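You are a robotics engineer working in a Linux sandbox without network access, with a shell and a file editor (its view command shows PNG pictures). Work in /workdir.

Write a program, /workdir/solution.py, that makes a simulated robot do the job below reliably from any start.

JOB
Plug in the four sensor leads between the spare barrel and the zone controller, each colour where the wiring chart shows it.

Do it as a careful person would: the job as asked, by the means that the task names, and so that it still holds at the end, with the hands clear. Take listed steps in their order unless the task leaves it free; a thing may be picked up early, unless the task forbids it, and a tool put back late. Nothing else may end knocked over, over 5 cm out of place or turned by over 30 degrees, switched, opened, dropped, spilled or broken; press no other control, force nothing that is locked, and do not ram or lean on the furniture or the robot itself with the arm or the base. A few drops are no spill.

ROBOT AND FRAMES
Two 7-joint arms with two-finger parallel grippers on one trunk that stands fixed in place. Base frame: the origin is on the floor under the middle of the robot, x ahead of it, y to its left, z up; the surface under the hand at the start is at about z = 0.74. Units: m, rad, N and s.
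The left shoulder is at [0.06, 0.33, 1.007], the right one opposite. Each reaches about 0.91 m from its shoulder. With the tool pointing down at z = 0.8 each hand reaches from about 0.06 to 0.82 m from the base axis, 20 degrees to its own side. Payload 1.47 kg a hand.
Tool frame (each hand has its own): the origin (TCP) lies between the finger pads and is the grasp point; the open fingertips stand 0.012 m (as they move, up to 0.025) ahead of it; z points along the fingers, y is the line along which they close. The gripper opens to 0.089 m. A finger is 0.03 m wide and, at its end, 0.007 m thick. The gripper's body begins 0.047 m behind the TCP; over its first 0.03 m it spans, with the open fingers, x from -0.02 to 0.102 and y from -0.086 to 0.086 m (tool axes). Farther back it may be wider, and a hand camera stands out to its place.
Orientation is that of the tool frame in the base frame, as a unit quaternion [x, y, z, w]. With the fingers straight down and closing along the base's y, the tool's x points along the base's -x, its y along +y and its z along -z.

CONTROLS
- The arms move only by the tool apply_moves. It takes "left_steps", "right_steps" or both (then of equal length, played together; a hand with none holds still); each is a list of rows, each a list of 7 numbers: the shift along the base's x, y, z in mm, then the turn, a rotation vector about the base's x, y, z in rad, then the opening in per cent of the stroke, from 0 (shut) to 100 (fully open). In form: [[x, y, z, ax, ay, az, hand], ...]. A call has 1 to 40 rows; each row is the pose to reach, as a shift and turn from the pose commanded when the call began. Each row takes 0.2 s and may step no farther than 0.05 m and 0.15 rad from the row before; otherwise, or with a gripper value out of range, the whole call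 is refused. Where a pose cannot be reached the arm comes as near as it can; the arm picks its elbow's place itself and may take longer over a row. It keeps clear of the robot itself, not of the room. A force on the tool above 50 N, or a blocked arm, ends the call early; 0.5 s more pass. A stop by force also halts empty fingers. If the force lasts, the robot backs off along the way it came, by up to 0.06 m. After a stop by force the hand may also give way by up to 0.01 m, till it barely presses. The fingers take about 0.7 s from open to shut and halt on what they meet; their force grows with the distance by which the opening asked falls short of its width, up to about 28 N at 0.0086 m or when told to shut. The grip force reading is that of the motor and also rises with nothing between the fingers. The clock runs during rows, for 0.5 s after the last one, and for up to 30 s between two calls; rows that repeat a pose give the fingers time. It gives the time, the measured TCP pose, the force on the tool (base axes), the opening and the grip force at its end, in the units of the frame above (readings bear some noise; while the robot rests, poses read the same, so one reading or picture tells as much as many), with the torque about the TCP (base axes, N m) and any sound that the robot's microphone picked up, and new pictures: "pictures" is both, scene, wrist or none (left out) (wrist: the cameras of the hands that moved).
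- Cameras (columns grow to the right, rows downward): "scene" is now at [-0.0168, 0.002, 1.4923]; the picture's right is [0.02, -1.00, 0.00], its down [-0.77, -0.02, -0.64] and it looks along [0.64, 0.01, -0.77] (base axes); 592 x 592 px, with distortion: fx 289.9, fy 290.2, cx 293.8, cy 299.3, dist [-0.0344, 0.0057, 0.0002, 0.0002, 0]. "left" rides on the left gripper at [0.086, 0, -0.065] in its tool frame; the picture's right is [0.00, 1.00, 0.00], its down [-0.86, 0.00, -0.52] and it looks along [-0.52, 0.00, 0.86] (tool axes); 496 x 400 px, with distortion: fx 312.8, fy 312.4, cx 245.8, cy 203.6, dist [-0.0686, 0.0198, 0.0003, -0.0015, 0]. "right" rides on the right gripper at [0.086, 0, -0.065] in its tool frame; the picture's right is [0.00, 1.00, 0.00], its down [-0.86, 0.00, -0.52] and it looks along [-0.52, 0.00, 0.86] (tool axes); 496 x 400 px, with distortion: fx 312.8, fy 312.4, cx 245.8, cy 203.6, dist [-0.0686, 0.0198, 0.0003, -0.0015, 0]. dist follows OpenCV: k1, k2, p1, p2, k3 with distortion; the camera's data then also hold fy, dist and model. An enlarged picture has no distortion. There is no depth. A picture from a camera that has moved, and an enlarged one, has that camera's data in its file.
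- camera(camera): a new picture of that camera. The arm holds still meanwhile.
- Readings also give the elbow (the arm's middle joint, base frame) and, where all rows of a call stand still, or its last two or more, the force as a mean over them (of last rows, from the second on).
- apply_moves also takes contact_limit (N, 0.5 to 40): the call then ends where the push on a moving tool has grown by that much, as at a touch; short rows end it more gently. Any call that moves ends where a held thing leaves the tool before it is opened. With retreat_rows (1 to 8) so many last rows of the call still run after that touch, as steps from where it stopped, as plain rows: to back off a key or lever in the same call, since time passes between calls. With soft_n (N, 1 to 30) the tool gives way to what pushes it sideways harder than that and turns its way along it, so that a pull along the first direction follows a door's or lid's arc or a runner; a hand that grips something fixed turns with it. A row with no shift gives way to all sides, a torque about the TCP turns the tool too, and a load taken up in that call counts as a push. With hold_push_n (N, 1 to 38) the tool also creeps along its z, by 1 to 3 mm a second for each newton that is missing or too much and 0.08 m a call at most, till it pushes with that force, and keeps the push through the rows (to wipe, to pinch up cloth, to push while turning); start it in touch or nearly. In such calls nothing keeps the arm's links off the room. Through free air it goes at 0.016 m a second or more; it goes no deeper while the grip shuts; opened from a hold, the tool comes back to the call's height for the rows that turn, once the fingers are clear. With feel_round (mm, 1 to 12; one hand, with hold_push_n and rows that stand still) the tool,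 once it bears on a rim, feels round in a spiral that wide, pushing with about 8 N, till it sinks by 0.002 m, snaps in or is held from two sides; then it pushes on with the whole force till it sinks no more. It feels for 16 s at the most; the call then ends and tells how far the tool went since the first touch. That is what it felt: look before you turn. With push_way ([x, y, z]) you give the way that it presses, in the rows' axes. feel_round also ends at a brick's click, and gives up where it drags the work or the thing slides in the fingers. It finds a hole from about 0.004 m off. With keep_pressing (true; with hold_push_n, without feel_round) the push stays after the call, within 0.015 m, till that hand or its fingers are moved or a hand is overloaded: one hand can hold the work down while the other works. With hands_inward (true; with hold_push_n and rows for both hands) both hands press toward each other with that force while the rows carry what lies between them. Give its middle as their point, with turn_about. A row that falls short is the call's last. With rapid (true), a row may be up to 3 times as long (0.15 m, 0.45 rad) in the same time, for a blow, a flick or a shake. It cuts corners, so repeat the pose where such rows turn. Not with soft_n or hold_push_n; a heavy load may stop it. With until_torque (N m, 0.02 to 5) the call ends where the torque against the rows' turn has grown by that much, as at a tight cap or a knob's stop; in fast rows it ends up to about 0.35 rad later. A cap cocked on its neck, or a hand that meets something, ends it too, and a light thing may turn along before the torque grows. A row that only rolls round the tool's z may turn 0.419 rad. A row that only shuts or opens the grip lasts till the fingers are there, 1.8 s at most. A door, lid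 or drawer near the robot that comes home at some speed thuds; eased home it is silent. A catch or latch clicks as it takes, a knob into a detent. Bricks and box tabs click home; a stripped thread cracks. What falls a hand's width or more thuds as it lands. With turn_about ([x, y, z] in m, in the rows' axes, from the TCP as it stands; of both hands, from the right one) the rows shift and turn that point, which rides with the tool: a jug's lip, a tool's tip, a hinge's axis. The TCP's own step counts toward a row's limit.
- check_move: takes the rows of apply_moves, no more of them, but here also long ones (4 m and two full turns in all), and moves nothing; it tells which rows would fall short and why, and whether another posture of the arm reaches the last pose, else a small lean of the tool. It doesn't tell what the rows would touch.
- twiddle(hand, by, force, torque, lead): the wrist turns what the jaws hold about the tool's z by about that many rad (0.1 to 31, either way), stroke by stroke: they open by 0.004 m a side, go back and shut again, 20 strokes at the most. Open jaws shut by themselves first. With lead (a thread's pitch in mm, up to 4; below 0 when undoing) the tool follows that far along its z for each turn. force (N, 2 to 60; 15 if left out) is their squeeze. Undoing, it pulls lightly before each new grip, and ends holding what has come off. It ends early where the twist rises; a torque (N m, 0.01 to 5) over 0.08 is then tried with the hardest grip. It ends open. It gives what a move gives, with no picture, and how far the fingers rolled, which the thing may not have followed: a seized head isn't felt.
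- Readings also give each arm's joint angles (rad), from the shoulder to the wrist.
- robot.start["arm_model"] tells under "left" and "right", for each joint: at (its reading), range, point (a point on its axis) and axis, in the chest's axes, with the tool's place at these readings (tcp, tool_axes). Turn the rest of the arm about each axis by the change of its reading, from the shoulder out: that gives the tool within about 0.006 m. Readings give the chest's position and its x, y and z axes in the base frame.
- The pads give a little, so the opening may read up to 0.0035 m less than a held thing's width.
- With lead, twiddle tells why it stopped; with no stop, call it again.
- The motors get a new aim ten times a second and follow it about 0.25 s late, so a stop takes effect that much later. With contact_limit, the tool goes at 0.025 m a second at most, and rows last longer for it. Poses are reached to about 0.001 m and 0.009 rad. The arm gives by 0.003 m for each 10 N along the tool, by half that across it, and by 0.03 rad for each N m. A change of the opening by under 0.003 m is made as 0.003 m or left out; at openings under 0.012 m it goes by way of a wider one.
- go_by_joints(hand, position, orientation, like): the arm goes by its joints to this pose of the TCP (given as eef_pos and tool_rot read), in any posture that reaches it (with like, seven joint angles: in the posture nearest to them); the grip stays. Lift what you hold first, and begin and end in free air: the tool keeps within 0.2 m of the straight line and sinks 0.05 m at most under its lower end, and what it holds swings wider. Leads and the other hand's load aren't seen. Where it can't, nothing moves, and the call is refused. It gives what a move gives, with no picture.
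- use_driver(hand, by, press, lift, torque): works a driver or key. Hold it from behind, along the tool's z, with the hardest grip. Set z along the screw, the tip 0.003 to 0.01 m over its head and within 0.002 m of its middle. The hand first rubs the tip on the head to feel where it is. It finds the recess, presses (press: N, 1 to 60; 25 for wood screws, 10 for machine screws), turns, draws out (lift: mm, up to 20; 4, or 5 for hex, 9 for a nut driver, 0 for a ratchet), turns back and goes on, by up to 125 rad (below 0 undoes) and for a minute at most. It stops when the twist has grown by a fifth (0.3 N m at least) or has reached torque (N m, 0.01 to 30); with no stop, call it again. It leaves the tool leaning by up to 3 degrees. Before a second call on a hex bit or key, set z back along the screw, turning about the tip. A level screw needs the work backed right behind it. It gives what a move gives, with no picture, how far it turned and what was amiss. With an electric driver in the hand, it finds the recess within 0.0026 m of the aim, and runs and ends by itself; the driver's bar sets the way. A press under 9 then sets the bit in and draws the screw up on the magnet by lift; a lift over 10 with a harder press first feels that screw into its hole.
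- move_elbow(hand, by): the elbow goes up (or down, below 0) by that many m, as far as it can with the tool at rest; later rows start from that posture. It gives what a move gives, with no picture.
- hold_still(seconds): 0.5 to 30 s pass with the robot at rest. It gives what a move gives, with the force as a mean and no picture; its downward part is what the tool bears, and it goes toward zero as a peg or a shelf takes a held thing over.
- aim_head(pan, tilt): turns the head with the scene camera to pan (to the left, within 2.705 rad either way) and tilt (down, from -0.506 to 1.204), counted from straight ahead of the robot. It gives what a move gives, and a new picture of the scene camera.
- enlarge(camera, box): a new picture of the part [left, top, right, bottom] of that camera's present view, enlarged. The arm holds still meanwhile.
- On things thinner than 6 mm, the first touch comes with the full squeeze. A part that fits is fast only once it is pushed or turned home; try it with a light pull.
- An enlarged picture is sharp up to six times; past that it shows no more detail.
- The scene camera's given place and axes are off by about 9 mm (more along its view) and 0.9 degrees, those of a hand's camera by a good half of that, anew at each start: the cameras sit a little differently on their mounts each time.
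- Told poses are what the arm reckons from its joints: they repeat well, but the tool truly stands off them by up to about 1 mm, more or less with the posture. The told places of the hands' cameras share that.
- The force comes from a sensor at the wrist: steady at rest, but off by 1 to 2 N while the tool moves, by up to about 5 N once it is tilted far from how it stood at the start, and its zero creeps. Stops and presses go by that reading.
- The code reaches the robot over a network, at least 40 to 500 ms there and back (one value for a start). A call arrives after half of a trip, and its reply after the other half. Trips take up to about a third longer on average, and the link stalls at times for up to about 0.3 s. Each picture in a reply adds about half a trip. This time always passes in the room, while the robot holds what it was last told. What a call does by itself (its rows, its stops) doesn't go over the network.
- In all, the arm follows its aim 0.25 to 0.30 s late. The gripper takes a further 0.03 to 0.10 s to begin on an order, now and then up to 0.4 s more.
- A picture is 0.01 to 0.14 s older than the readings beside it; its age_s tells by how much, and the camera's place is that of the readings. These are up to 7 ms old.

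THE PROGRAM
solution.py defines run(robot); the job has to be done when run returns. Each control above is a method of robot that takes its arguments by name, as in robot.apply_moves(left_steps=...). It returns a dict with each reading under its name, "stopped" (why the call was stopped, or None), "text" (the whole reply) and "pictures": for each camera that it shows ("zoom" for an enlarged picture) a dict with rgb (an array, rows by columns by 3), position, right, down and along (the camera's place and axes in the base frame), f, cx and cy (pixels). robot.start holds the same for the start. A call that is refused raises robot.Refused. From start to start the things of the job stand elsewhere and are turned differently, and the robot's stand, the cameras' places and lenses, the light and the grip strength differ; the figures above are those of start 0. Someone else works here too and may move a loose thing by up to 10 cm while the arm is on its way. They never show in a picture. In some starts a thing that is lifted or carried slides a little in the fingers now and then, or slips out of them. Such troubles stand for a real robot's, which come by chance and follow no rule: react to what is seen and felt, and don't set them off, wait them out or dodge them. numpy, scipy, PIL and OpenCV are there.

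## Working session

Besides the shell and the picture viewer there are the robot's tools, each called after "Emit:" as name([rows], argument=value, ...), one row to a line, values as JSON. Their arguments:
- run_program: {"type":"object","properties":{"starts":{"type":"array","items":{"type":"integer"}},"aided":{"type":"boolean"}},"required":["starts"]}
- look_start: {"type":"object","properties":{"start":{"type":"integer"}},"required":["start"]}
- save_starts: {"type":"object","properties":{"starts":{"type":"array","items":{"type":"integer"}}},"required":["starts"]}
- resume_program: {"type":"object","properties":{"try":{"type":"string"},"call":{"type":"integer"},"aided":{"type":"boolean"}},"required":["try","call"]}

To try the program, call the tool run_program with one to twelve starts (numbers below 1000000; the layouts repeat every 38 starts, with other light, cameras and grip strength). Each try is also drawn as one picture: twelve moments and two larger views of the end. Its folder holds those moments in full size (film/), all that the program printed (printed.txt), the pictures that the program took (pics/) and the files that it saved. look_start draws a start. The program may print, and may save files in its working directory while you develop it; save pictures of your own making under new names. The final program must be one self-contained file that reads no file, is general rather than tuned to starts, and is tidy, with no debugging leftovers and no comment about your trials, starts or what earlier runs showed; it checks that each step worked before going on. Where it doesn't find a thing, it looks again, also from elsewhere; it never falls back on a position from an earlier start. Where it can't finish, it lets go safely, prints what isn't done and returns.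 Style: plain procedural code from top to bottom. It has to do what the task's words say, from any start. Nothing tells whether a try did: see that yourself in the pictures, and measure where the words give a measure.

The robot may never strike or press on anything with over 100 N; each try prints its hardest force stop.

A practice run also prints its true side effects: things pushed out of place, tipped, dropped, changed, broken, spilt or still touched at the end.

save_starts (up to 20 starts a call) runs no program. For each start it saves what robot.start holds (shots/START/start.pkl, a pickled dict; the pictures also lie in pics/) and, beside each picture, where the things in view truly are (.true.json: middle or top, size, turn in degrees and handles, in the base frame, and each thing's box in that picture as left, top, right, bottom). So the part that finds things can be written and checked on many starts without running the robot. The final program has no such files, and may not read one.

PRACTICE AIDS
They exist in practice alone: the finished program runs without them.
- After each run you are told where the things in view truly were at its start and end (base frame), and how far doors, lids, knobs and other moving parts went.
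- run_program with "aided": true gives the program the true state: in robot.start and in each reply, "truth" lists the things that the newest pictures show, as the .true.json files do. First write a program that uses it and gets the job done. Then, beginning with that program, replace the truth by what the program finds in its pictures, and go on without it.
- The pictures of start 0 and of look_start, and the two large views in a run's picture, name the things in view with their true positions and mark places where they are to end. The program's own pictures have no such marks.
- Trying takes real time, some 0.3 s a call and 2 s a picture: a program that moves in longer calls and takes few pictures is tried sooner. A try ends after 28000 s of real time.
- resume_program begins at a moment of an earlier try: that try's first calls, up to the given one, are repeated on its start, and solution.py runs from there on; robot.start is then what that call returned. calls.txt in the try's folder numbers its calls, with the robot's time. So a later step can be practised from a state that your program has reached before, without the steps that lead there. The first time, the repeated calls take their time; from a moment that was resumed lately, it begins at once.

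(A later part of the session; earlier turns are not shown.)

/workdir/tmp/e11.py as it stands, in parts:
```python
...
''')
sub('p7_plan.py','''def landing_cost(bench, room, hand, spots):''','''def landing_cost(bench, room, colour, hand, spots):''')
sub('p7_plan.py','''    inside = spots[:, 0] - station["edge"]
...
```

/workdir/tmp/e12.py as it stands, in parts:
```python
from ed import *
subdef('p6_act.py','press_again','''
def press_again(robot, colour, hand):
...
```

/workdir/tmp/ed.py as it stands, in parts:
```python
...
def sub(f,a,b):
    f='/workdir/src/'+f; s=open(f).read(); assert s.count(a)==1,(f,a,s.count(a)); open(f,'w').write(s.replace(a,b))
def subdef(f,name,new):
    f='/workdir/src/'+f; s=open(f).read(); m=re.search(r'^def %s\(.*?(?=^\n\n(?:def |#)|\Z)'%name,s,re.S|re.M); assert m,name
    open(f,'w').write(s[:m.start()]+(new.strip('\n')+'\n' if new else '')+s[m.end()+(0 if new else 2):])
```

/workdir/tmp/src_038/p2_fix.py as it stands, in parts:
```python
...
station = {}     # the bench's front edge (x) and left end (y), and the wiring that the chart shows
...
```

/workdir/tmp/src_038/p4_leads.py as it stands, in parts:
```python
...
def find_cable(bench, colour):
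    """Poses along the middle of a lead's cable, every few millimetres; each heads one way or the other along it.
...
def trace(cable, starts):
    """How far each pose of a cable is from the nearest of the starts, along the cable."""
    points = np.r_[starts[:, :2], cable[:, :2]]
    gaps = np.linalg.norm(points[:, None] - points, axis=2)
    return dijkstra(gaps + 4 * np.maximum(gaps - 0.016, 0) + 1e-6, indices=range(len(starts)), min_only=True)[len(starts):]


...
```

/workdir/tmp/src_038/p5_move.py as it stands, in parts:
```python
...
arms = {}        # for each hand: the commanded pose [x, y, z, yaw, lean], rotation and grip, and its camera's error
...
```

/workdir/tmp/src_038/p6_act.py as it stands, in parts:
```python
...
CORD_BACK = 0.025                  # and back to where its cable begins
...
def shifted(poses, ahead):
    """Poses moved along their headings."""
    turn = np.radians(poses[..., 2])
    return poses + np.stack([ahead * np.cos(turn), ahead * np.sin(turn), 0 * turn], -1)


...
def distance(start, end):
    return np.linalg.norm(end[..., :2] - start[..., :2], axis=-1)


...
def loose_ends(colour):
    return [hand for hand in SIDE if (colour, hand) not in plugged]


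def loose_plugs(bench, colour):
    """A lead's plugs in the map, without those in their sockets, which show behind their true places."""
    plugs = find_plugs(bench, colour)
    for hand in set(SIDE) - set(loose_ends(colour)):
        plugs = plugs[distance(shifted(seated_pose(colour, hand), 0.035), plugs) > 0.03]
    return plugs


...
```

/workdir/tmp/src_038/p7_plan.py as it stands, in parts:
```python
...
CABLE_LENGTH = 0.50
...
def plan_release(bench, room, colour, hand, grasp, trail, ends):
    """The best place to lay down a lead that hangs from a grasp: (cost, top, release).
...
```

```bash
cd /workdir/src; cat p6*.py
```

```text
# ---------------------------------------------------------------- taking, laying down and plugging in
# A grasp is the pose [x, y, yaw] of the TCP, on a "plug" or on a "cable". Its yaw counts the wrist's full turns.

LEAN = {"plug": 6.0, "cable": 0.0}                             # keeps the gripper's body off the controller
GRIP_Z = {"plug": BENCH_Z + 0.027, "cable": BENCH_Z + 0.0255}  # fingertips just clear of the bench
WIDTHS = {"plug": (0.0105, 0.015), "cable": (0.0008, 0.006)}   # openings that mean it is held
BESIDE = {"plug": 13, "cable": 7}                              # from here to 20 mm aside the fingers need room
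GRIP_BACK = 0.012                  # from the middle of a plug's body back to the TCP
CORD_BACK = 0.025                  # and back to where its cable begins
PIN_TIP = 0.039                    # from the TCP to the tip of the pin
HOVER_Z = BENCH_Z + 0.11
WAIT_Z = HOVER_Z + 0.05            # a hand at this height leaves room for the other one close beside it
GAP = 25                           # opening for taking and letting go, per cent
HAND_OUTLINE = np.array([[x, side * y, 0] for side in (1, -1) for x, y in
                         ((0.04, 0.018), (0.02, 0.062), (-0.03, 0.062), (-0.07, 0.05), (-0.11, 0.035))])
plugged = set()                    # (colour, hand) for each plug that is home
setbacks = []                      # (hand, pose) for each grasp that led to nothing
tries = collections.Counter()      # for each lead, how often an action was done on it, or a hand took it first
landings = []                      # (colour, place) for each time that a lead was laid anew


def shifted(poses, ahead):
    """Poses moved along their headings."""
    turn = np.radians(poses[..., 2])
    return poses + np.stack([ahead * np.cos(turn), ahead * np.sin(turn), 0 * turn], -1)


def bearing(start, end):
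    return np.degrees(np.arctan2(end[..., 1] - start[..., 1], end[..., 0] - start[..., 0]))


def distance(start, end):
    return np.linalg.norm(end[..., :2] - start[..., :2], axis=-1)


def seated_pose(colour, hand):
    """Pose of a lead's plug when it is home in the fixture that this hand serves."""
    fixture = FIXTURES[hand]
    pose = fixtures[fixture]
    return shifted(np.r_[place(socket_points(fixture), pose)[station["wiring"][colour][fixture], :2], pose[2]], -0.013)


def loose_ends(colour):
    return [hand for hand in SIDE if (colour, hand) not in plugged]


def loose_plugs(bench, colour):
    """A lead's plugs in the map, without those in their sockets, which show behind their true places."""
    plugs = find_plugs(bench, colour)
    for hand in set(SIDE) - set(loose_ends(colour)):
        plugs = plugs[distance(shifted(seated_pose(colour, hand), 0.035), plugs) > 0.03]
    return plugs


def shoulder(hand):
    return np.array([0.06, 0.33 * SIDE[hand]])


def wrist_cost(hand, poses):
    """Nothing where the wrist turns freely to each pose's yaw, a little where the elbow has to help, else infinite.
    Far over on the other hand's side the elbow can't help."""
    turn = abs(poses[..., 2] - bearing(shoulder(hand), poses) - 172.0 * SIDE[hand])
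    return np.where(turn < np.where(poses[..., 1] * SIDE[hand] > -0.06, 196, 176), 0.003 * np.maximum(turn - 175, 0), np.inf)


def reach_left(hand, poses, height=HOVER_Z):
    """How far each pose is from the ends of the arm's reach."""
    farthest = np.sqrt(0.737 ** 2 - (height - 0.713) ** 2) - 0.045
    return np.minimum(farthest - distance(shoulder(hand), shifted(poses, -0.02)), distance(shoulder(hand), poses) - 0.2)


def leeway(hand, poses):
    """How far the hand, down at the bench at each pose, stays from the fixtures, the trunk, the ends of its reach
    and the things that stand on the bench's right part."""
    least = np.min([reach_left(hand, poses), poses[..., 0] - 0.187, poses[..., 1] - fixtures["controller"][1] + 0.255], 0)
    for fixture, pose in fixtures.items():
        ahead, left = in_frame(place(HAND_OUTLINE, poses), pose)
        least = np.minimum(least, np.maximum(-0.003 - ahead, abs(left) - HALF_WIDTH[fixture] - 0.04).min(-1))
    return least


def off_line(points, start, end):
    """How far points are from the line between start and end, as seen from above."""
    way = end[..., :2] - start[..., :2]
    share = np.sum((points[..., :2] - start[..., :2]) * way, -1) / np.sum(way * way, -1)
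    return distance(points, start[..., :2] + np.clip(share, 0, 1)[..., None] * way)


def room_to_spare(waiter, spots, worker, start, goal):
    """For each spot where one hand may wait, by how much it clears the other hand and arm on their way from start to goal.
    The waiting hand is the higher one, so its forearm needs less room."""
    via = way_between(start, goal)[0]
    spots, path = spots[:, None], np.r_[np.linspace(start, via, 5)[:-1], np.linspace(via, goal, 4)][:, [0, 1, 3]]
    gaps = [off_line(shifted(one, -back), other, shifted(other, -0.08)) - 0.12
            for one, other in ((spots, path), (path, spots)) for back in (0.0, 0.08)]
    return np.min(gaps + [off_line(spots, path, shoulder(worker)) - 0.145, off_line(path, spots, shoulder(waiter)) - 0.10], (0, 2))


def above(grasp, part):
    """Pose of the hand when it hovers over a grasp."""
    return np.array([*grasp[:2], HOVER_Z, grasp[2], LEAN[part]])


def waiting_spot(first, grasp, second, start, goal, spare=0.0):
    """Where the first hand best waits with the plug taken at grasp while the second goes for the other plug: (cost, pose).
    Going sideways, and back by as much as the lift shortens the lead, drags the other plug least."""
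    spots = grid(grasp, (0.225, 0.225, 0), (0.015, 0.015, 1))
    ahead, left = in_frame(spots, grasp)
    able = ((reach_left(first, spots, WAIT_Z) > 0.0) & (room_to_spare(first, spots, second, start, goal) > spare)
            & (distance(spots, goal) < 0.36)
            & (spots[:, 0] > max(station["edge"], 0.2)) & (spots[:, 0] < fixtures["controller"][0] - 0.04))
    cost = np.where(able, wrist_cost(first, spots) + 0.3 * abs(left) + abs(ahead + 0.025)
                    + 2 * np.maximum(left * np.sign(in_frame(goal, grasp)[1]), 0), np.inf)
    return cost.min(), spots[cost.argmin()]


def hindrance(bench, hand, part, poses, spare=0.0):
    """A cost for each grasp: the share of the fingers' room that is taken; infinite where the hand doesn't fit."""
    aside = np.linspace(BESIDE[part], 20, 5)
    taken = layer_at(bench, bench["taken"], patch(range(-18, 19, 3), np.r_[aside, -aside]), poses)
    return np.where(leeway(hand, poses) > spare, taken, np.inf)


def astride(cable):
    """Grasps along a cable, each set so that the fingers straddle the whole stretch between them, even in a bend."""
    near = np.float32(distance(cable[:, None], cable) < 0.016)
    inward = near @ cable[:, :2] / near.sum(1, keepdims=True) - cable[:, :2]
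    across = shifted(cable * [0, 0, 1] + [0, 0, 90], 1.0)[:, :2]
    return np.c_[cable[:, :2] + 1.3 * np.sum(inward * across, 1, keepdims=True) * across, cable[:, 2]]


def holds(hand, part):
    return arms[hand]["grip"] == 0 and WIDTHS[part][0] < latest[hand + "_opening"] < WIDTHS[part][1]


def carry(robot, hand, position, yaw=None):
    """A move that ends if the hand meets something or the lead catches."""
    return move(robot, hand, position, yaw, step=0.02, contact_limit=6)


def carry_plugs(robot, goals):
    return move_hands(robot, goals, step=0.02, contact_limit=6) and all(holds(hand, "plug") for hand in goals)


def lower(robot, hand, spot, height, within=0.003):
    """Brings the fingers gently down to the bench. Tells whether they got there."""
    if carry(robot, hand, [*spot[:2], height + 0.016]):
        move(robot, hand, [*spot[:2], height], step=0.002, settle=1, contact_limit=3)
    return latest[hand + "_eef_pos"][2] < height + within


def let_go(robot, hand):
    """Opens the fingers a little and lifts the hand straight off."""
    move(robot, hand, grip=GAP)
    move(robot, hand, [*arms[hand]["pose"][:2], max(HOVER_Z, arms[hand]["pose"][2] + 0.04)], step=0.015)


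def make_room(robot, hand, goal):
    """If the other hand holds a plug, takes it up and aside so that this hand can go to a pose and down from there.
    Tells whether there is room."""
    other = next(other for other in SIDE if other != hand)
    if not holds(other, "plug"):
        return True
    start, now = arms[hand]["pose"], arms[other]["pose"]
    legs = [(hand, pose) for pose in (*way_between(start, goal), goal - [0, 0, HOVER_Z - GRIP_Z["plug"], 0, 0])]
    if now[2] > WAIT_Z - 0.01 and room_to_spare(other, now[None, [0, 1, 3]], hand, start, goal)[0] > -0.015 and rehearse(robot, legs):
        return True
    for spare in (0.0, 0.02, 0.045, 0.07):
        cost, spot = waiting_spot(other, arms[other]["taken_at"], hand, start, goal, spare)
        pose = np.r_[spot[:2], WAIT_Z, now[3:]]
        if cost < np.inf and rehearse(robot, [(other, pose + np.r_[0.012 * unit(bearing(pose, goal)), 0, 0])] + legs):
            return carry_plugs(robot, {other: pose})
    return False


def hover(robot, hand, part, grasp):
    """Brings the hand over a grasp, with the fingers a little open. Tells whether it got there."""
    start, goal = arms[hand]["pose"], above(grasp, part)
    arms[hand]["grip"] = GAP
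    via, _ = way_between(start, goal)
    return (make_room(robot, hand, goal) and (distance(start, goal) < 0.1 or move_hands(robot, {hand: via}))
            and move_hands(robot, {hand: goal}, step=0.02, settle=3))


def look_closely(robot, hand, colour, part, grasp):
    """Hovers over a grasp and finds it anew with the hand's camera. Gives the grasp as seen, or None.
    A plug is sought farther afield if the other hand has lifted its mate, which may have dragged it along."""
    within, turned = (0.1, 100) if any(holds(other, "plug") for other in SIDE) else (0.03, 45)
    for _ in range(5):
        if not hover(robot, hand, part, grasp):
            return None
        view, low, high = hand_view(robot, hand), grasp[:2] - within - 0.06, grasp[:2] + within + 0.06
        if part == "plug":
            bench = bench_map([view], low, high)
            seen = shifted(find_plugs(bench, colour), -GRIP_BACK)
        else:
            bench = bench_map([view], low, high, CABLE_Z)
            seen = astride(find_cable(bench, colour))
            seen = np.r_[seen, seen + [0, 0, 180]]
        off, turn = distance(grasp, seen), wrap(seen[:, 2] - grasp[2])
        seen[:, 2] = grasp[2] + turn
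        taken = hindrance(bench, hand, part, seen)
        able = (off < within) & (abs(turn) < turned) & (taken < 0.15)
        if not able.any():
            return None
        best = np.where(able, off + abs(turn) / 2000 + 0.5 * taken, np.inf).argmin()
        grasp = seen[best]
        if off[best] < 0.012 and abs(turn[best]) < 12:
            return grasp if move(robot, hand, [*grasp[:2], HOVER_Z], grasp[2]) else None
    return None


def take(robot, hand, colour, part, grasp):
    """Grips a lead's plug or cable and lifts it a little. Tells whether that worked."""
    seen = look_closely(robot, hand, colour, part, grasp)
    if seen is not None:
        if lower(robot, hand, seen, GRIP_Z[part]):
            move(robot, hand, grip=0)
            arms[hand].update(taken_at=seen, above_plug=latest[hand + "_eef_pos"][2] - PLUG_Z)
            if holds(hand, part) and carry(robot, hand, [*seen[:2], HOVER_Z]) and holds(hand, part):
                return True
            lower(robot, hand, seen, GRIP_Z[part] + 0.003)
        let_go(robot, hand)
    setbacks.append((hand, grasp))
    return False


def lay_down(robot, hand, part, spot):
    """Lays what the hand holds on the bench, at a pose or as near to it as the hand gets."""
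    if holds(hand, part):
        if not (carry(robot, hand, [*arms[hand]["pose"][:2], max(HOVER_Z, arms[hand]["pose"][2])])
                and carry(robot, hand, [*spot[:2], HOVER_Z], spot[2])):
            spot = arms[hand]["pose"]
        lower(robot, hand, spot, GRIP_Z[part] + 0.003)
    let_go(robot, hand)


def on_edge(bench, colour, hand):
    """Whether a plug of the held lead lies on or over the bench's front edge, so that it may pull the lead off."""
    plugs, cable = loose_plugs(bench, colour), find_cable(bench, colour)
    if np.sum(plugs[:, 0] > station["edge"] + 0.03) >= len(loose_ends(colour)):
        return False
    parts = np.r_[plugs, cable]
    return np.any((parts[:, 0] < station["edge"] + 0.03) & (distance(arms[hand]["pose"], parts) > 0.14))


def hoist(robot, hand, lift, front):
    """Lifts the held lead. If it catches under another one, draws it out low to the front first. Tells whether it came free."""
    carry(robot, hand, lift)
    if latest["stopped"]:
        for waypoint in ([*arms[hand]["taken_at"][:2], HOVER_Z], [*front[:2], WAIT_Z], [*front[:2], lift[2]]):
            if not carry(robot, hand, waypoint) and latest["stopped"]:
                return False
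    return True


def lay_anew(robot, colour, hand, grasp, lift, top, release):
    """Takes a lead by its cable, up to lift, where the loose ends hang free, and over to top; then draws it down
    to release so that they trail behind. Where it comes to lie on the edge, it is laid again farther in."""
    if not take(robot, hand, colour, "cable", grasp):
        return
    landings.append((colour, top))
    front = [station["edge"] + 0.09, max(grasp[1], fixtures["controller"][1] - 0.18), grasp[2]]
    free = hoist(robot, hand, lift, front)
    for _ in range(3):
        if free:
            carry(robot, hand, top, release[2])
        if latest["stopped"] or not holds(hand, "cable") or arms[hand]["pose"][2] < top[2] - 0.05:
            lay_down(robot, hand, "cable", front)
            return
        start, low = arms[hand]["pose"][:3], np.r_[release[:2], GRIP_Z["cable"] + 0.04]
        move(robot, hand, start + [0.6, 0.6, 0.4] * (low - start), step=0.012)
        move(robot, hand, low, step=0.012)
        lower(robot, hand, release, GRIP_Z["cable"] + 0.003)
        if not on_edge(view_bench(robot)[1], colour, hand):
            break
        top, release = top + [0.035, 0, 0], np.r_[max(release[0], station["edge"] + 0.07), release[1:]]
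    let_go(robot, hand)


def rake(robot, colour, hand, spot):
    """Sets the shut fingers down behind a cable that lies too close to a fixture, and draws it forward."""
    setbacks.append((hand, spot))
    if (move(robot, hand, [*shifted(spot, -0.03)[:2], HOVER_Z], spot[2], 20.0, 0, settle=2) and carry(robot, hand, [*spot[:2], HOVER_Z])
            and lower(robot, hand, spot, BENCH_Z + 0.0285, 0.005)):
        carry(robot, hand, [*shifted(spot, -0.07)[:2], latest[hand + "_eef_pos"][2] + 0.0007])
    move(robot, hand, [*arms[hand]["pose"][:2] - 0.005 * unit(spot[2])[:2], HOVER_Z], step=0.015)
    move(robot, hand, grip=GAP)


def force_on(hand):
    return np.array(latest[hand + "_contact_force"], float)


def press(robot, hand, touch, way, rest):
    """Pushes the held plug ahead in small steps; gives way to side forces and keeps the hand from tilting, so that the pin doesn't jam.
    Tells whether it snapped in; gives up where the pin bears on the rim or the push gets too hard."""
    aligned, since_snap = arms[hand]["pose"][3:], len(snaps)
    for _ in range(30):
        force, pose = force_on(hand) - rest, measured_pose(hand)
        push, depth = -force @ way, (pose[:3] - touch) @ way
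        if since_snap > 2 or push > (11 if depth < 0.006 and not snaps else 27) or depth > 0.0195:
            break
        change = np.r_[0.002 * way + 0.0003 * (force + push * way), np.clip(aligned - pose[3:], -0.5, 0.5)]
        if not move_hands(robot, {hand: arms[hand]["pose"] + change}, settle=2, pushing=True):
            break
        since_snap += bool(snaps)
    move(robot, hand, latest[hand + "_eef_pos"], *aligned, step=0.005, settle=1, pushing=True)
    return bool(snaps)


def before_socket(colour, hand, back, rise=0.0):
    """Pose of the hand when the pin of its plug is so far before its socket, and so far above it."""
    x, y, heading = shifted(seated_pose(colour, hand), 0.013 - PIN_TIP - back)
    return np.array([x, y, SOCKET_Z[FIXTURES[hand]] + arms[hand]["above_plug"] + rise, heading, LEAN["plug"]])


def bring_to_sockets(robot, colour, hands):
    """Carries the held plugs to just before their sockets. Two hands first part sideways, then finish turning."""
    middle = np.mean([before_socket(colour, hand, 0.11) for hand in hands], 0)
    clear = {hand: np.array([middle[0], middle[1] + 0.15 * SIDE[hand] * (len(hands) - 1), HOVER_Z, *middle[3:]]) for hand in hands}
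    legs = [{hand: arms[hand]["pose"] + [0, 1, 0, 0.3, 1] * (clear[hand] - arms[hand]["pose"]) for hand in hands}, clear]
    legs += [{hand: before_socket(colour, hand, back, rise) for hand in hands} for back, rise in ((0.04, 0.03), (0.018, 0.0))]
    return all(carry_plugs(robot, goals) for goals in legs)


def plug_in(robot, colour, hand):
    """Pushes the held plug home, feeling for the hole if need be. Tells whether it went home; it is still held then."""
    pose = before_socket(colour, hand, 0.0)
    touch, way = pose[:3], unit(pose[3])
    pin = PIN_TIP * way - [0, 0, arms[hand]["above_plug"]]
    for radius in (0, 5, 9):
        move(robot, hand, touch - 0.012 * way, *pose[3:], step=0.003, settle=3)
        if not holds(hand, "plug"):
            return False
        rest = force_on(hand)
        snaps.clear()
        move(robot, hand, touch + 0.003 * way, step=0.0015, settle=2, contact_limit=3, pushing=True)
        touch = touch + min((latest[hand + "_eef_pos"] - touch) @ way, 0) * way
        if radius:
            apply_moves(robot, **{hand + "_steps": [[0.0] * 7] * 2}, hold_push_n=9, feel_round=radius, push_way=way.tolist())
            take_readings(hand)
            tilted = (arms[hand]["rotation"] * tool_rotation(*pose[3:]).inv()).apply(pin)
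            move(robot, hand, arms[hand]["pose"][:3] + tilted - pin, *pose[3:], settle=2, pushing=True)
        if press(robot, hand, touch, way, rest):
            return True
    move(robot, hand, touch - 0.02 * way, *pose[3:], step=0.003)
    return False


def plug_held(robot, colour, hands, going=True):
    """Plugs in what the hands hold before the sockets; what doesn't go in is laid back on the bench."""
    for hand in hands:
        going = going and plug_in(robot, colour, hand)
        if going:
            plugged.add((colour, hand))
            let_go(robot, hand)
        else:
            x, y, _, yaw, _ = arms[hand]["pose"]
            lay_down(robot, hand, "plug", [fixtures["controller"][0] - 0.17, y, yaw])


def connect(robot, colour, grasps):
    """Takes a lead's loose plugs, one in each hand, and plugs them in."""
    first, *rest = grasps
    tries[first, colour] += 1
    if not take(robot, first, colour, "plug", grasps[first]):
        return
    for second in rest:
        if not take(robot, second, colour, "plug", grasps[second]):
            park(robot, [second])
            lay_down(robot, first, "plug", arms[first]["taken_at"])
            return
    plug_held(robot, colour, grasps, bring_to_sockets(robot, colour, grasps))


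def press_again(robot, colour, hand):
    """Grips a plug that stands in its socket but wasn't heard to snap in.
    If it holds against a light pull it is pressed home, else it is plugged in afresh."""
    arms[hand].update(grip=GAP, above_plug=GRIP_Z["plug"] - PLUG_Z)
    pose = before_socket(colour, hand, -0.008)
    if move_hands(robot, {hand: pose + [0, 0, 0.08, 0, 0]}) and carry(robot, hand, pose[:3]):
        move(robot, hand, grip=0)
    if holds(hand, "plug") and not move(robot, hand, pose[:3] - 0.008 * unit(pose[3]), step=0.0004, contact_limit=7):
        move(robot, hand, pose[:3] + 0.012 * unit(pose[3]), step=0.0005, contact_limit=22)
        plugged.add((colour, hand))
        let_go(robot, hand)
    else:
        plug_held(robot, colour, [hand], holds(hand, "plug"))
```

```bash
cd /workdir/src; cat p7*.py; cat dev_a.py
```

```text
# ---------------------------------------------------------------- deciding what to do next
# Costs are in metres of travel, or what is taken to be as bad. A plan is (cost, action, its arguments).

CABLE_LENGTH = 0.50
NO_PLAN = (np.inf, None, ())
MOST_STEPS = 24
STANDS_OUT = {"red": (1, -1, 0), "yellow": (0.5, 0.5, -1), "green": (-1, 1, 0), "white": (0.2, 0.15, 0.15)}   # weights of R, G, B


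def in_socket(view, colour, hand):
    """Whether a plug of this colour stands out from its socket in the head camera's picture."""
    points = patch((-12, -9, -6), (-11, -3, 0, 3, 11)) + [0, 0, SOCKET_Z[FIXTURES[hand]] - PLUG_Z]
    pixels = project(view, place(points, grid(seated_pose(colour, hand), (0, 0.012, 0), (1, 0.001, 1))))
    shades = sample(np.log(view["rgb"] + 10.0) @ STANDS_OUT[colour], pixels).reshape(-1, 3, 5).mean(1)
    return (shades[:, 1:4].min(1) - shades[:, [0, 4]].max(1)).max() > 0.25


def survey(robot):
    """Takes the hands out of the way, maps the bench with the head camera and sees which sockets hold a plug.
    A plug that has come out again no longer counts as plugged in."""
    park(robot)
    views, bench = view_bench(robot)
    standing = {(colour, hand) for colour in COLOURS for hand in SIDE if in_socket(views[hand], colour, hand)}
    for colour, hand in plugged - standing:
        if len(loose_plugs(bench, colour)) > len(loose_ends(colour)):
            plugged.remove((colour, hand))
    return bench, standing


def by_plug(bench, colour, hand):
    """A cost for the cells where the hand would meet this plug in its socket."""
    pose = seated_pose(colour, hand)
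    return np.clip(15 * (0.065 - off_line(bench["points"], pose, shifted(pose, -0.05))), 0, 0.4)


def with_spans(bench):
    """The map with a cost for the cells that plugged leads hang over, and a higher one where the hand would meet their plugs."""
    behind = [np.maximum.accumulate(bench[colour] > 0.4, 0) for colour in COLOURS if not loose_ends(colour)]
    return dict(bench, span=0.1 * blur(np.any([0 * bench["taken"]] + behind, 0), 6.0) + sum(by_plug(bench, *end) for end in plugged))


def once_plugged(bench, colour):
    """The map as it will be when this lead is plugged in."""
    left, right = [seated_pose(colour, hand) for hand in SIDE]
    x, y, _ = np.moveaxis(bench["points"], -1, 0)
    span = (x > left[0] - 0.09 - (CABLE_LENGTH - distance(left, right)) / 2) & (y < left[1] + 0.015) & (y > right[1] - 0.015)
    span = np.maximum(bench["span"], 0.8 * blur(span, 10.0)) + sum(by_plug(bench, colour, hand) for hand in loose_ends(colour))
    return with_taken({**bench, colour: 0 * bench[colour], "span": span})


def grasp_cost(bench, hand, part, poses):
    cost = 4 * np.maximum(hindrance(bench, hand, part, poses, 0.003) - 0.01, 0) + wrist_cost(hand, poses)
    cost = cost + layer_at(bench, bench["span"], patch((0,), (0,)), poses)
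    for tried_hand, tried in setbacks:
        cost = cost + 0.05 * (tried_hand == hand) * (distance(tried, poses) < 0.02) * (abs(tried[2] - poses[..., 2]) < 30)
        cost = cost + (part == "cable") * 2 * np.maximum(0.05 - distance(tried, poses), 0)
    return cost


def loop_cost(left, right):
    """A cost if the cable ends in a loop when the hands turn its plugs from these poses toward the sockets."""
    chord = bearing(left, right)
    turning = wrap(chord - left[..., 2] - 180) + wrap(right[..., 2] - chord)
    return 0.6 * (abs(turning + left[..., 2] - right[..., 2] - 180) > 180)


def plan_connecting(bench, colour, plugs):
    """The best way to take each loose plug of a lead with the hand that plugs it in."""
    hands, plans = loose_ends(colour), [NO_PLAN]
    for chosen in itertools.permutations(shifted(plugs, -GRIP_BACK), len(hands)):
        for turns in itertools.product((-720, -360, 0, 360, 720), repeat=len(hands)):
            grasps = {hand: grasp + [0, 0, turn] for hand, grasp, turn in zip(hands, chosen, turns)}
            cost = (sum(3 * grasp_cost(bench, hand, "plug", grasp) for hand, grasp in grasps.items())
                    + loop_cost(*[grasps.get(hand, seated_pose(colour, hand)) for hand in SIDE]))
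            for first, *rest in itertools.permutations(hands) if cost < np.inf else ():
                waiting = sum(waiting_spot(first, grasps[first], hand, PARKED[hand], above(grasps[hand], "plug"))[0] for hand in rest)
                plans.append((cost + waiting + 0.1 * tries[first, colour], connect, (colour, {first: grasps[first], **grasps})))
    return min(plans, key=lambda plan: plan[0])


def room_map(bench, colour):
    """For each cell, how far it is to the nearest thing other than this lead."""
    own = cv2.dilate(np.uint8(bench[colour] > 0.25), disc(7)) > 0
    taken = np.uint8((bench["taken"] > 0) & ~own | bench["other"])
    return cv2.distanceTransform(1 - cv2.morphologyEx(taken, cv2.MORPH_OPEN, disc(3)), cv2.DIST_L2, 3) * CELL


def landing_cost(bench, room, colour, hand, spots):
    """What speaks against a plug coming to lie at each of these poses, for this hand to take."""
    clear = sample(room, cells(bench, place(patch((-150, -110, -70, -35, -10, 15), (0,)), spots)))
    inside = spots[:, 0] - station["edge"]
    if colour in PALE:
        inside = np.minimum(inside, station["end"] + 0.025 - spots[:, 1])
    return np.where(inside > 0.065, 1.5 * np.maximum(0.11 - inside, 0) + sample(bench["span"], cells(bench, spots))
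                    + 6 * np.maximum(0.045 - clear[:, 3:].min(-1), 0) + 1.5 * np.maximum(0.015 - clear[:, :3], 0).sum(-1)
                    + 6 * np.maximum(0.025 - leeway(hand, shifted(spots, -GRIP_BACK)), 0), np.inf)


def plan_release(bench, room, colour, hand, grasp, trail, ends):
    """The best place to lay down a lead that hangs from a grasp: (cost, top, release).
    Its loose plugs trail at this angle from the hand's yaw, and land at ends, each so far along the trail and left of it."""
    hanging = max(along for along, _ in ends)
    height, face = min(hanging + 0.11, 0.38), fixtures["controller"][0]
    releases = grid(grasp, (0.33, 0.45, 140), (0.015, 0.015, 10)) + [0, 0, trail]
    tops = shifted(releases, hanging + 0.06)
    able = ((releases[:, 0] > station["edge"] + 0.03) & (tops[:, 0] > station["edge"] + 0.09) & (tops[:, 0] < face - 0.06)
            & (releases[:, 1] > fixtures["controller"][1] - 0.18) & (releases[:, 1] < station["end"] + 0.04)
            & (reach_left(hand, tops, BENCH_Z + height) > 0))
    for anchor in [seated_pose(colour, other) for other in SIDE if (colour, other) in plugged]:
        able &= np.maximum(distance(anchor, releases), np.hypot(distance(anchor, tops), height - 0.05)) < CABLE_LENGTH - hanging
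    able[able] = leeway(hand, releases[able] - [0, 0, trail]) > 0.01
    if not able.any():
        return np.inf, None, None
    spots = [shifted(shifted(releases[able], along) + [0, 0, 90], aside) - [0, 0, 90] for along, aside in ends]
    releases, tops = releases[able] - [0, 0, trail], tops[able] - [0, 0, trail]
    cost = (0.15 * distance(grasp, releases) + abs(releases[:, 2] - grasp[2]) / 1500
            + wrist_cost(hand, releases) + wrist_cost(hand, tops) + 4 * np.maximum(0.03 - sample(room, cells(bench, releases)), 0)
            + sum(0.15 * (distance(top, tops) < 0.04) for laid, top in landings if laid == colour))
    if len(ends) == 2:
        facing = abs(wrap(spots[0][:, 2:] - fixtures["controller"][2])) < 45
        for taker, pair in zip(SIDE, (spots, spots[::-1])):
            taken = np.where(facing, *pair)
            taken[:, 2:] = np.where(facing, wrap(taken[:, 2:]), taken[:, 2:] % (360 * SIDE[taker]))
            cost += landing_cost(bench, room, colour, taker, taken)
            cost += sum(np.minimum(wrist_cost(taker, taken + [0, 0, off]), 0.1) for off in (-25, 0, 25))
    else:
        taker = loose_ends(colour)[0]
        cost += (2 * landing_cost(bench, room, colour, taker, spots[0])
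                 + np.maximum(abs(wrap(spots[0][:, 2] - fixtures["controller"][2] - 40 * SIDE[taker])) - 30, 0) / 300)
    best = cost.argmin()
    return cost[best], np.r_[tops[best, :2], BENCH_Z + height], releases[best]


def plan_laying(bench, colour, plugs, cable):
    """The best way to lift a lead by its cable and lay it so that its loose plugs can be taken; failing a good grasp, to rake it out.
    A loose lead is lifted by its middle, one with an end plugged in close behind its other plug."""
    anchors = np.array([seated_pose(colour, hand) for hand in SIDE if (colour, hand) in plugged]).reshape(-1, 3)
    if len(cable) < 5:
        return NO_PLAN
    plugs = plugs[distance(plugs[:, None], cable).min(1) < 0.1]
    if len(plugs):
        lengths = trace(cable, shifted(plugs, -CORD_BACK))
    elif len(anchors):
        lengths = CABLE_LENGTH - trace(cable, shifted(anchors, -CORD_BACK))
    else:
        lengths = CABLE_LENGTH / 2 - distance(np.median(cable, 0), cable)
    amiss = abs(lengths - (0.03 if len(anchors) else CABLE_LENGTH / 2))
    unsuited = np.where(lengths > 0.02, amiss + 2 * np.maximum(amiss - 0.04, 0), np.inf)
    room, grasps, plans, least = room_map(bench, colour), astride(cable), [NO_PLAN], np.inf
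    for hand, flip in itertools.product(SIDE, range(-540, 541, 180)):
        costs = unsuited + grasp_cost(bench, hand, "cable", grasps + [0, 0, flip])
        if costs.min() > 1.5:
            continue
        grasp, length, least = grasps[costs.argmin()] + [0, 0, flip], min(lengths[costs.argmin()], 0.35), min(least, costs.min())
        near = distance(grasp, cable) < 0.08
        to_plug = np.sign(np.sum(in_frame(cable[near], grasp)[0] * (length - lengths[near])) + 1e-9)
        if len(anchors):
            trail, ends = 90 - 90 * to_plug, [(length + CORD_BACK, 0)]
        else:
            side = np.sign(in_frame(cable[near].mean(0), grasp)[1] + 1e-9)
            longer = side * to_plug * (CABLE_LENGTH / 2 - length)
            trail, ends = 90 * side, [(min(0.24 + way * longer, 0.28), 0.042 * way - 0.45 * longer) for way in (1, -1)]
        cost, top, release = plan_release(bench, room, colour, hand, grasp, trail, ends)
        x, y = 0.6 * grasp[:2] + 0.4 * np.mean(plugs if len(plugs) else cable, 0)[:2]
        x = np.clip(x, station["edge"] + 0.1, fixtures["controller"][0] - 0.12)
        if cost < np.inf and reach_left(hand, np.array([x, y, grasp[2]]), top[2] + 0.03) > 0:
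            lift = np.array([x, y, top[2] + 0.03])
            plans.append((0.25 + costs.min() + cost, lay_anew, (colour, hand, grasp, top if len(anchors) else lift, top, release)))
    if least > 0.15:
        plans.append(plan_raking(bench, colour, cable, unsuited, min(least, 0.5)))
    return min(plans, key=lambda plan: plan[0] + 0.2 * tries[plan[1], colour])


def plan_raking(bench, colour, cable, unsuited, gain):
    """The best place to get a finger behind a cable that runs along the foot of a fixture."""
    plans = [NO_PLAN]
    for hand, fixture in FIXTURES.items():
        pose = fixtures[fixture]
        ahead, left = in_frame(cable, pose)
        spots = shifted(cable * [1, 1, 0] + [0, 0, pose[2]], np.minimum(0.018, -0.026 - ahead))
        span = sample(bench["span"], cells(bench, spots))
        able = ((ahead > -0.075) & (ahead < -0.035) & (abs(left) < HALF_WIDTH[fixture] + 0.08) & (span < 0.35)
                & (abs(wrap(2 * (cable[:, 2] - pose[2]))) > 100))
        if able.any():
            cost = (0.3 * unsuited + 6 * np.maximum(ahead + 0.043, 0) + 8 * span
                    + layer_at(bench, bench["taken"], patch((-6, -3, 0), (-6, 0, 6)), spots)
                    + sum(0.1 * (distance(tried, spots) < 0.02) for _, tried in setbacks))[able]
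            plans.append((0.85 - 0.5 * gain + cost.min(), rake, (colour, hand, spots[able][cost.argmin()])))
    return min(plans, key=lambda plan: plan[0])


def plan_for(bench, colour, plugs, cable, buried):
    """The best thing to bring a lead on: plugging it in, laying it anew or raking it out. What has been tried before costs more."""
    cost, action, arguments = plan_connecting(bench, colour, plugs)
    plans = [(cost + 0.8 * bool(buried) + 0.2 * tries[action, colour], action, arguments)]
    if plans[0][0] > 0.3:
        cost, action, arguments = plan_laying(bench, colour, plugs, cable)
        plans.append((cost + 0.06 * buried + 0.2 * tries[action, colour], action, arguments))
    return min(plans, key=lambda plan: plan[0])


def next_plan(bench, standing):
    """The best thing to do next, counting what it costs the other leads once this one hangs over the bench instead of lying on it."""
    for colour, hand in sorted(standing - plugged):
        if tries[press_again, colour] < 2:
            return 0.0, press_again, (colour, hand)
    bench, colours = with_spans(bench), [colour for colour in COLOURS if loose_ends(colour)]
    plugs = {colour: loose_plugs(bench, colour)[:len(loose_ends(colour))] for colour in colours}
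    cables = {colour: find_cable(bench, colour) for colour in colours}
    on_top = {(upper, lower): crossings(bench, upper, lower) for upper, lower in itertools.permutations(colours, 2)}

    def plan_with(bench, colour, gone):
        buried = sum(on_top[upper, colour] for upper in colours if upper not in (colour, gone))
        return plan_for(bench, colour, plugs[colour], cables[colour], buried)

    plans = [NO_PLAN]
    for colour in colours:
        cost, action, arguments = plan_with(bench, colour, None)
        if cost < np.inf:
            later = once_plugged(bench, colour)
            cost += sum(min(plan_with(later, other, colour)[0], 2.5) for other in colours if other != colour)
            plans.append((cost + 0.4 * len(loose_ends(colour)), action, arguments))
    return min(plans, key=lambda plan: plan[0])


def free_hands(robot):
    """Lays down whatever the hands still hold, and parks them."""
    for hand in SIDE:
        take_readings(hand)
        for part in WIDTHS:
            if holds(hand, part):
                lay_down(robot, hand, part, arms[hand]["taken_at"])
    park(robot)


def run(robot):
    latest.update(robot.start)
    head["error"] = np.zeros(6)
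    for hand in SIDE:
        arms[hand] = {"pose": np.zeros(5), "grip": 100, "error": np.zeros(6)}
        take_readings(hand)
    if not find_station(robot):
        print("Not done: the barrel, the controller or the wiring chart wasn't found; no lead is plugged in.")
        return
    lookouts = list(LOOKOUTS)
    for step in range(MOST_STEPS + 1):
        bench, standing = survey(robot)
        missing = [end for end in itertools.product(COLOURS, SIDE) if end not in plugged & standing]
        _, action, arguments = next_plan(bench, standing)
        if not missing or step == MOST_STEPS or not (action or lookouts):
            break
        if action is None:
            pan, tilt = lookouts.pop()
            head["wide"] = corrected(robot.aim_head(pan=pan, tilt=tilt)["pictures"]["scene"], head["error"])
            continue
        tries[action, arguments[0]] += 1
        try:
            action(robot, *arguments)
        except robot.Refused:
            free_hands(robot)
    for colour, hand in missing:
        fixture = FIXTURES[hand]
        socket = SOCKETS[fixture][station["wiring"][colour][fixture]]
        print(f"Not done: the {colour} lead isn't plugged into socket {socket} of the {fixture}.")


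import pickle, re
MOST_STEPS=16
LOG=open('log.txt','w')
def log(*a): print(*a,file=LOG,flush=True)
def extra(r):
    out=[]
    for l in r['text'].split('\n'):
        if l.startswith(('left_','right_','time','chest','head','left joints','right joints','stops so far')): continue
        out.append('STOP'+l[10:17] if 'changed by as much as was asked' in l else l[:200])
    return out
TRACE=[None]
def ypr(r,h): return (Rotation.from_quat(r[h+'_tool_rot'])*tool_rotation(0,0).inv()).as_euler('ZYX',degrees=True)
class Spy:
    def __init__(s,r): s.r=r; s.start=r.start; s.Refused=r.Refused; s.n=0
    def __getattr__(s,k):
        def f(**a):
            try: r=getattr(s.r,k)(**a)
            except s.r.Refused as e: log('  REFUSED',k,str(e)[:200]); EV.append('REFUSED'); raise
            s.n+=1; NC[0]=s.n; NC[1]+=k=='enlarge'
            if k=='go_by_joints': log('   ',s.n,'by joints',a['hand'],extra(r))
            if k=='apply_moves':
                h='left' if 'left_steps' in a else 'right'; two='+r'+str(r['right_eef_pos'])+str(r['right_opening']) if len([x for x in a if 'steps' in x])>1 else ''; o=' '.join(f'{x[:4]}{v}' for x,v in a.items() if 'steps' not in x and x!='push_way')
                if TRACE[0]:
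                    t,w,rest,L=TRACE[0]; d=(np.array(r[h+'_eef_pos'])-t)*1000; F=np.array(r[h+'_contact_force'])-rest
                    L.append((d[0],d[1],d[2],-F[0],'snap' in r['text'],F[1],F[2],*ypr(r,h),*r[h+'_ft_torque']))
                    if r['stopped']: log('   ',s.n,extra(r))
                elif extra(r) or a[h+'_steps'][-1][6]==0 and not o: log('   ',s.n,h[0],o,r[h+'_eef_pos'],' '.join('%.0f'%v for v in ypr(r,h)),'o',r[h+'_opening'],two,*extra(r))
            return r
        return f
SHOTS=[]; NC=[0,0]; EV=[]; PRESS=[]; MAPS=[]
def shot(b,text,marks=(),lines=()):
    im=np.ascontiguousarray(np.clip(np.exp(b['tint'])*[90,125,160],0,255).astype(np.uint8))
    for p,col in marks:
        q=cells(b,place(patch((0,35),(0,)),p[:3])).astype(int); cv2.arrowedLine(im,tuple(map(int,q[0])),tuple(map(int,q[1])),col,3)
    for p,q in lines: cv2.line(im,*[tuple(map(int,cells(b,x))) for x in (p,q)],(0,255,255),1)
    im=np.ascontiguousarray(im[::-1,::-1][20:,40:-40]); cv2.putText(im,f'{len(SHOTS)} {text}',(5,im.shape[0]-6),0,.9,(255,255,255),2); SHOTS.append(im)
    H,W=SHOTS[0].shape[:2]; M=np.zeros((H*((len(SHOTS)+3)//4),W*4,3),np.uint8)
    for k,i in enumerate(SHOTS): M[k//4*H:k//4*H+H,k%4*W:k%4*W+W]=i[:H,:W]
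    cv2.imwrite('maps.png',cv2.resize(M,None,fx=.45,fy=.45,interpolation=cv2.INTER_AREA)[...,::-1])
def f3(p): return None if p is None else '(%.3f %.3f %.0f)'%tuple(p[:3])
def wspot(G):
    if len(G)<2: return None
    a,b=G; return waiting_spot(a,G[a],b,PARKED[b],above(G[b],'plug'))[1]
_next=next_plan
def next_plan(bench,standing):
    pickle.dump(dict(fixtures=fixtures,station=station,head=head['error'],errors={h:arms[h]['error'] for h in SIDE},parked={h:arms[h].get('parked') for h in SIDE},plugged=plugged,standing=standing,setbacks=setbacks,landings=landings,tries={(getattr(a,"__name__",a),c):n for (a,c),n in tries.items() if a},call=NC[0],nz=NC[1]),open(f'state{len(SHOTS)}.pkl','wb'))
    P=c,a,A=_next(bench,standing); n=len(SHOTS)
    if a is None: log(n,'call',NC[0],'END',sorted(standing-plugged)); shot(bench,'end'); return P
    tag=A[0][0]+a.__name__[0].upper(); EV.append(tag)
    if a.__name__=='connect':
        log(n,'call',NC[0],tag,'%.2f'%c,*[h+f3(g) for h,g in A[1].items()],f3(W:=wspot(A[1]))); shot(bench,tag+' '+list(A[1])[0],[(g,(255,0,255)) for g in A[1].values()]+([] if W is None else [(W,(0,255,255))]))
    elif a.__name__=='lay_anew':
        log(n,'call',NC[0],tag,'%.2f'%c,A[1],f3(A[2]),*map(f3,A[4:])); shot(bench,tag+' '+A[1],[(A[2],(255,0,255)),(A[5],(0,255,255))],[A[4:]])
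    else: log(n,'call',NC[0],tag,'%.2f'%c,A[1],*map(f3,A[2:])); shot(bench,tag+' '+A[1],[(p,(255,128,0)) for p in A[2:]])
    return P
def spy_on(name,tag):
    f=globals()[name]
    def g(*a,**k):
        r=f(*a,**k)
        if r is None or r is False: log('  FAILED',name); EV.append(tag)
        return r
    globals()[name]=g
_press=press
def press(robot,hand,touch,way,rest):
    L=[]; TRACE[0]=(touch,way,rest,L); n=NC[0]; r=_press(robot,hand,touch,way,rest); TRACE[0]=None
    log('  press',n,hand[0],r,' '.join('%.0f/%.0f%s'%(x[0],x[3],'*'*x[4]) for x in L),'| yz',*['%.1f,%.1f'%x[1:3] for x in (L[0],L[len(L)//2],L[-1])])
    PRESS.append((n,hand,r,L)); pickle.dump(PRESS,open('press.pkl','wb'))
    if not r: EV.append('x')
    return r
_edge=on_edge
def on_edge(bench,colour,hand):
    p=bench['points'][bench[colour]>.5]; p=p[distance(arms[hand]['pose'],p)>.12]; r=_edge(bench,colour,hand)
    log('  on_edge',r,len(p),np.sum(p[:,0]<station['edge']+.012),'%.3f'%(p[:,0].min(initial=9)-station['edge']))
    if r: EV.append('(EDGE)'); cv2.imwrite(f'edge{NC[0]}.png',np.uint8(np.clip(np.exp(bench['tint'])*[90,125,160],0,255)*(1-bench[colour][...,None]*[0,1,0]))[::-1,::-1,::-1])
    return r
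spy_on('rehearse','(reh)'); spy_on('hover','(hover)'); spy_on('look_closely','(look)'); spy_on('take','(take)'); spy_on('plug_in','(plug)'); spy_on('carry_plugs','(carry)'); spy_on('lower','(low)')
_run=run
def run(robot):
    robot=Spy(robot); _run(robot); log(fixtures,station)
    print(len(plugged),' '.join(EV),latest['time'])
```

```bash
cd /workdir/tmp; cat ed.py; cat t_132.py; cat t_cmp.py; cat replay.py
```

```text
import re
def sub(f,a,b):
    f='/workdir/src/'+f; s=open(f).read(); assert s.count(a)==1,(f,a,s.count(a)); open(f,'w').write(s.replace(a,b))
def subdef(f,name,new):
    f='/workdir/src/'+f; s=open(f).read(); m=re.search(r'^def %s\(.*?(?=^\n\n(?:def |#)|\Z)'%name,s,re.S|re.M); assert m,name
    open(f,'w').write(s[:m.start()]+(new.strip('\n')+'\n' if new else '')+s[m.end()+(0 if new else 2):])
from replay import *
b=with_spans(replay('038_start132',5)); col='white'
p=loose_plugs(b,col); c=find_cable(b,col); print('plugs',np.round(p,3),len(c))
L=trace(c,shifted(p[:2],-CORD_BACK)); g=astride(c); o=np.argsort(np.arctan2(c[:,0]-.52,-(c[:,1]+.25)))
for i in o[::4]: print(np.round(c[i],3),'L %.3f'%L[i],'h %.3f'%hindrance(b,'right','cable',g[i],.003),'span %.2f'%layer_at(b,b['span'],patch((0,),(0,)),g[i]))
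_pr=plan_release
def plan_release(bench,room,colour,hand,grasp,trail,ends):
    r=_pr(bench,room,colour,hand,grasp,trail,ends); print(hand,np.round(grasp,3),trail,np.round(ends,3).tolist(),'%.2f'%r[0],r[2]); return r
print(plan_laying(b,col,p[:2],c)[0])
from replay import *
from multiprocessing import Pool
def one(run):
    out=[]
    for l in open(f'/workdir/runs/{run}/log.txt'):
        m=re.match(r'(\d+) call (\d+) (\w\w) ([\d.]+) (.*)',l)
        if not m or int(m[1])>11: continue
        k=int(m[1]); S=pickle.load(open(f'/workdir/runs/{run}/state{k}.pkl','rb')); b=replay(run,k)
        c,a,A=next_plan(b,S['standing']); tag=A[0][0]+a.__name__[0].upper() if a else None
        if tag!=m[3] or abs(c-float(m[4]))>.15: out.append(f"{run} {k} {m[3]} {m[4]} -> {tag} {c:.2f} "+(' '.join(str(np.round(x,2)) for x in A[2:] if isinstance(x,np.ndarray)) if a else ''))
    return out
if __name__=='__main__':
    for o in Pool(3).imap(one,[os.path.basename(d) for d in sorted(glob.glob('/workdir/runs/'+sys.argv[1]+'_*'))]):
        for l in o: print(l,flush=True)
from data import *
import time,sys,re
for f in sorted(glob.glob('/workdir/src/p?_*.py')): exec(open(f).read())
CC=dict(zip(COLOURS,((255,0,0),(255,255,0),(0,255,0),(255,255,255))))
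def replay(run,k):
    """map k of a run; sets the state too"""
    d=f'/workdir/runs/{run}/'; S=pickle.load(open(d+f'state{k}.pkl','rb')); fixtures.update(S['fixtures']); station.update(S['station'])
    plugged.clear(); plugged.update(S['plugged']); setbacks[:]=S['setbacks']; landings[:]=S['landings']; tries.clear(); tries.update({(globals().get(a,a),c):n for (a,c),n in S['tries'].items()})
    z=sorted(glob.glob(d+'pics/*_zoom.png'),key=lambda f:int(os.path.basename(f).split('_')[0]))[1:]
    n=S.get('nz',2*k+3)-3; face=max(p[0] for p in fixtures.values())
    return bench_map([corrected(load(f),S['head']) for f in z[n:n+2]],(station['edge']-.03,fixtures['controller'][1]-.3),(face+.05,fixtures['barrel'][1]+.33))
def pic(b): return np.ascontiguousarray(np.clip(np.exp(b['tint'])*[90,125,160],0,255).astype(np.uint8))
```

```bash
cd /workdir/tmp; cat > e20.py <<'EOF'
from ed import *
sub('p7_plan.py','''    if len(plugs):
        lengths = trace(cable, shifted(plugs, -CORD_BACK))
    elif len(anchors):
        lengths = CABLE_LENGTH - trace(cable, shifted(anchors, -CORD_BACK))
    else:
''','''    if len(plugs) + len(anchors) == 2:
        lengths = trace(cable, shifted(plugs, -CORD_BACK))
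    elif len(anchors):
        lengths = CABLE_LENGTH - trace(cable, shifted(anchors, -CORD_BACK))
    elif len(plugs):
        lengths = distance(plugs, cable) - 0.015
    else:
''')
sub('p7_plan.py','''def plan_release(bench, room, colour, hand, grasp, trail, ends):
    """The best place to lay down a lead that hangs from a grasp: (cost, top, release).
''','''def plan_release(bench, room, colour, hand, grasp, trail, ends, inset):
    """The best place to lay down a lead that hangs from a grasp, at least inset from the bench's edge: (cost, top, release).
''')
sub('p7_plan.py','''(releases[:, 0] > station["edge"] + 0.03)''','''(releases[:, 0] > station["edge"] + inset)''')
sub('p7_plan.py','''        cost, top, release = plan_release(bench, room, colour, hand, grasp, trail, ends)
''','''        balanced = len(anchors) or (len(plugs) == 2 and abs(length - CABLE_LENGTH / 2) < 0.04)
        cost, top, release = plan_release(bench, room, colour, hand, grasp, trail, ends, 0.03 if balanced else 0.09)
''')
subdef('p6_act.py','on_edge','''
def on_edge(bench, colour, hand):
    """Whether a plug of the held lead may lie on or over the bench's front edge, where it would pull the lead off.
    One that isn't seen may be under the hand."""
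    plugs, cable, pose = loose_plugs(bench, colour), find_cable(bench, colour), arms[hand]["pose"]
    if np.sum(plugs[:, 0] > station["edge"] + 0.03) >= len(loose_ends(colour)):
        return False
    parts = np.r_[plugs, cable]
    return pose[0] < station["edge"] + 0.1 or np.any((parts[:, 0] < station["edge"] + 0.03) & (distance(pose, parts) > 0.14))
''')
EOF
python e20.py; cd ..; grep -h "on_edge" runs/03[358]_*/log.txt | awk '{print $2}' | sort | uniq -c; grep -h " [rygw]L " runs/03[358]_*/log.txt | wc -l;  grep -c " [rygw]L " runs/038_*/log.txt
```

```text
     88 False
     22 True
121
runs/038_start111/log.txt:3
runs/038_start116/log.txt:2
runs/038_start132/log.txt:2
runs/038_start54/log.txt:3
runs/038_start72/log.txt:2
runs/038_start82/log.txt:4
runs/038_start83/log.txt:2
runs/038_start91/log.txt:5
runs/038_start93/log.txt:5
runs/038_start96/log.txt:5
runs/038_start98/log.txt:3
runs/038_start99/log.txt:1
```

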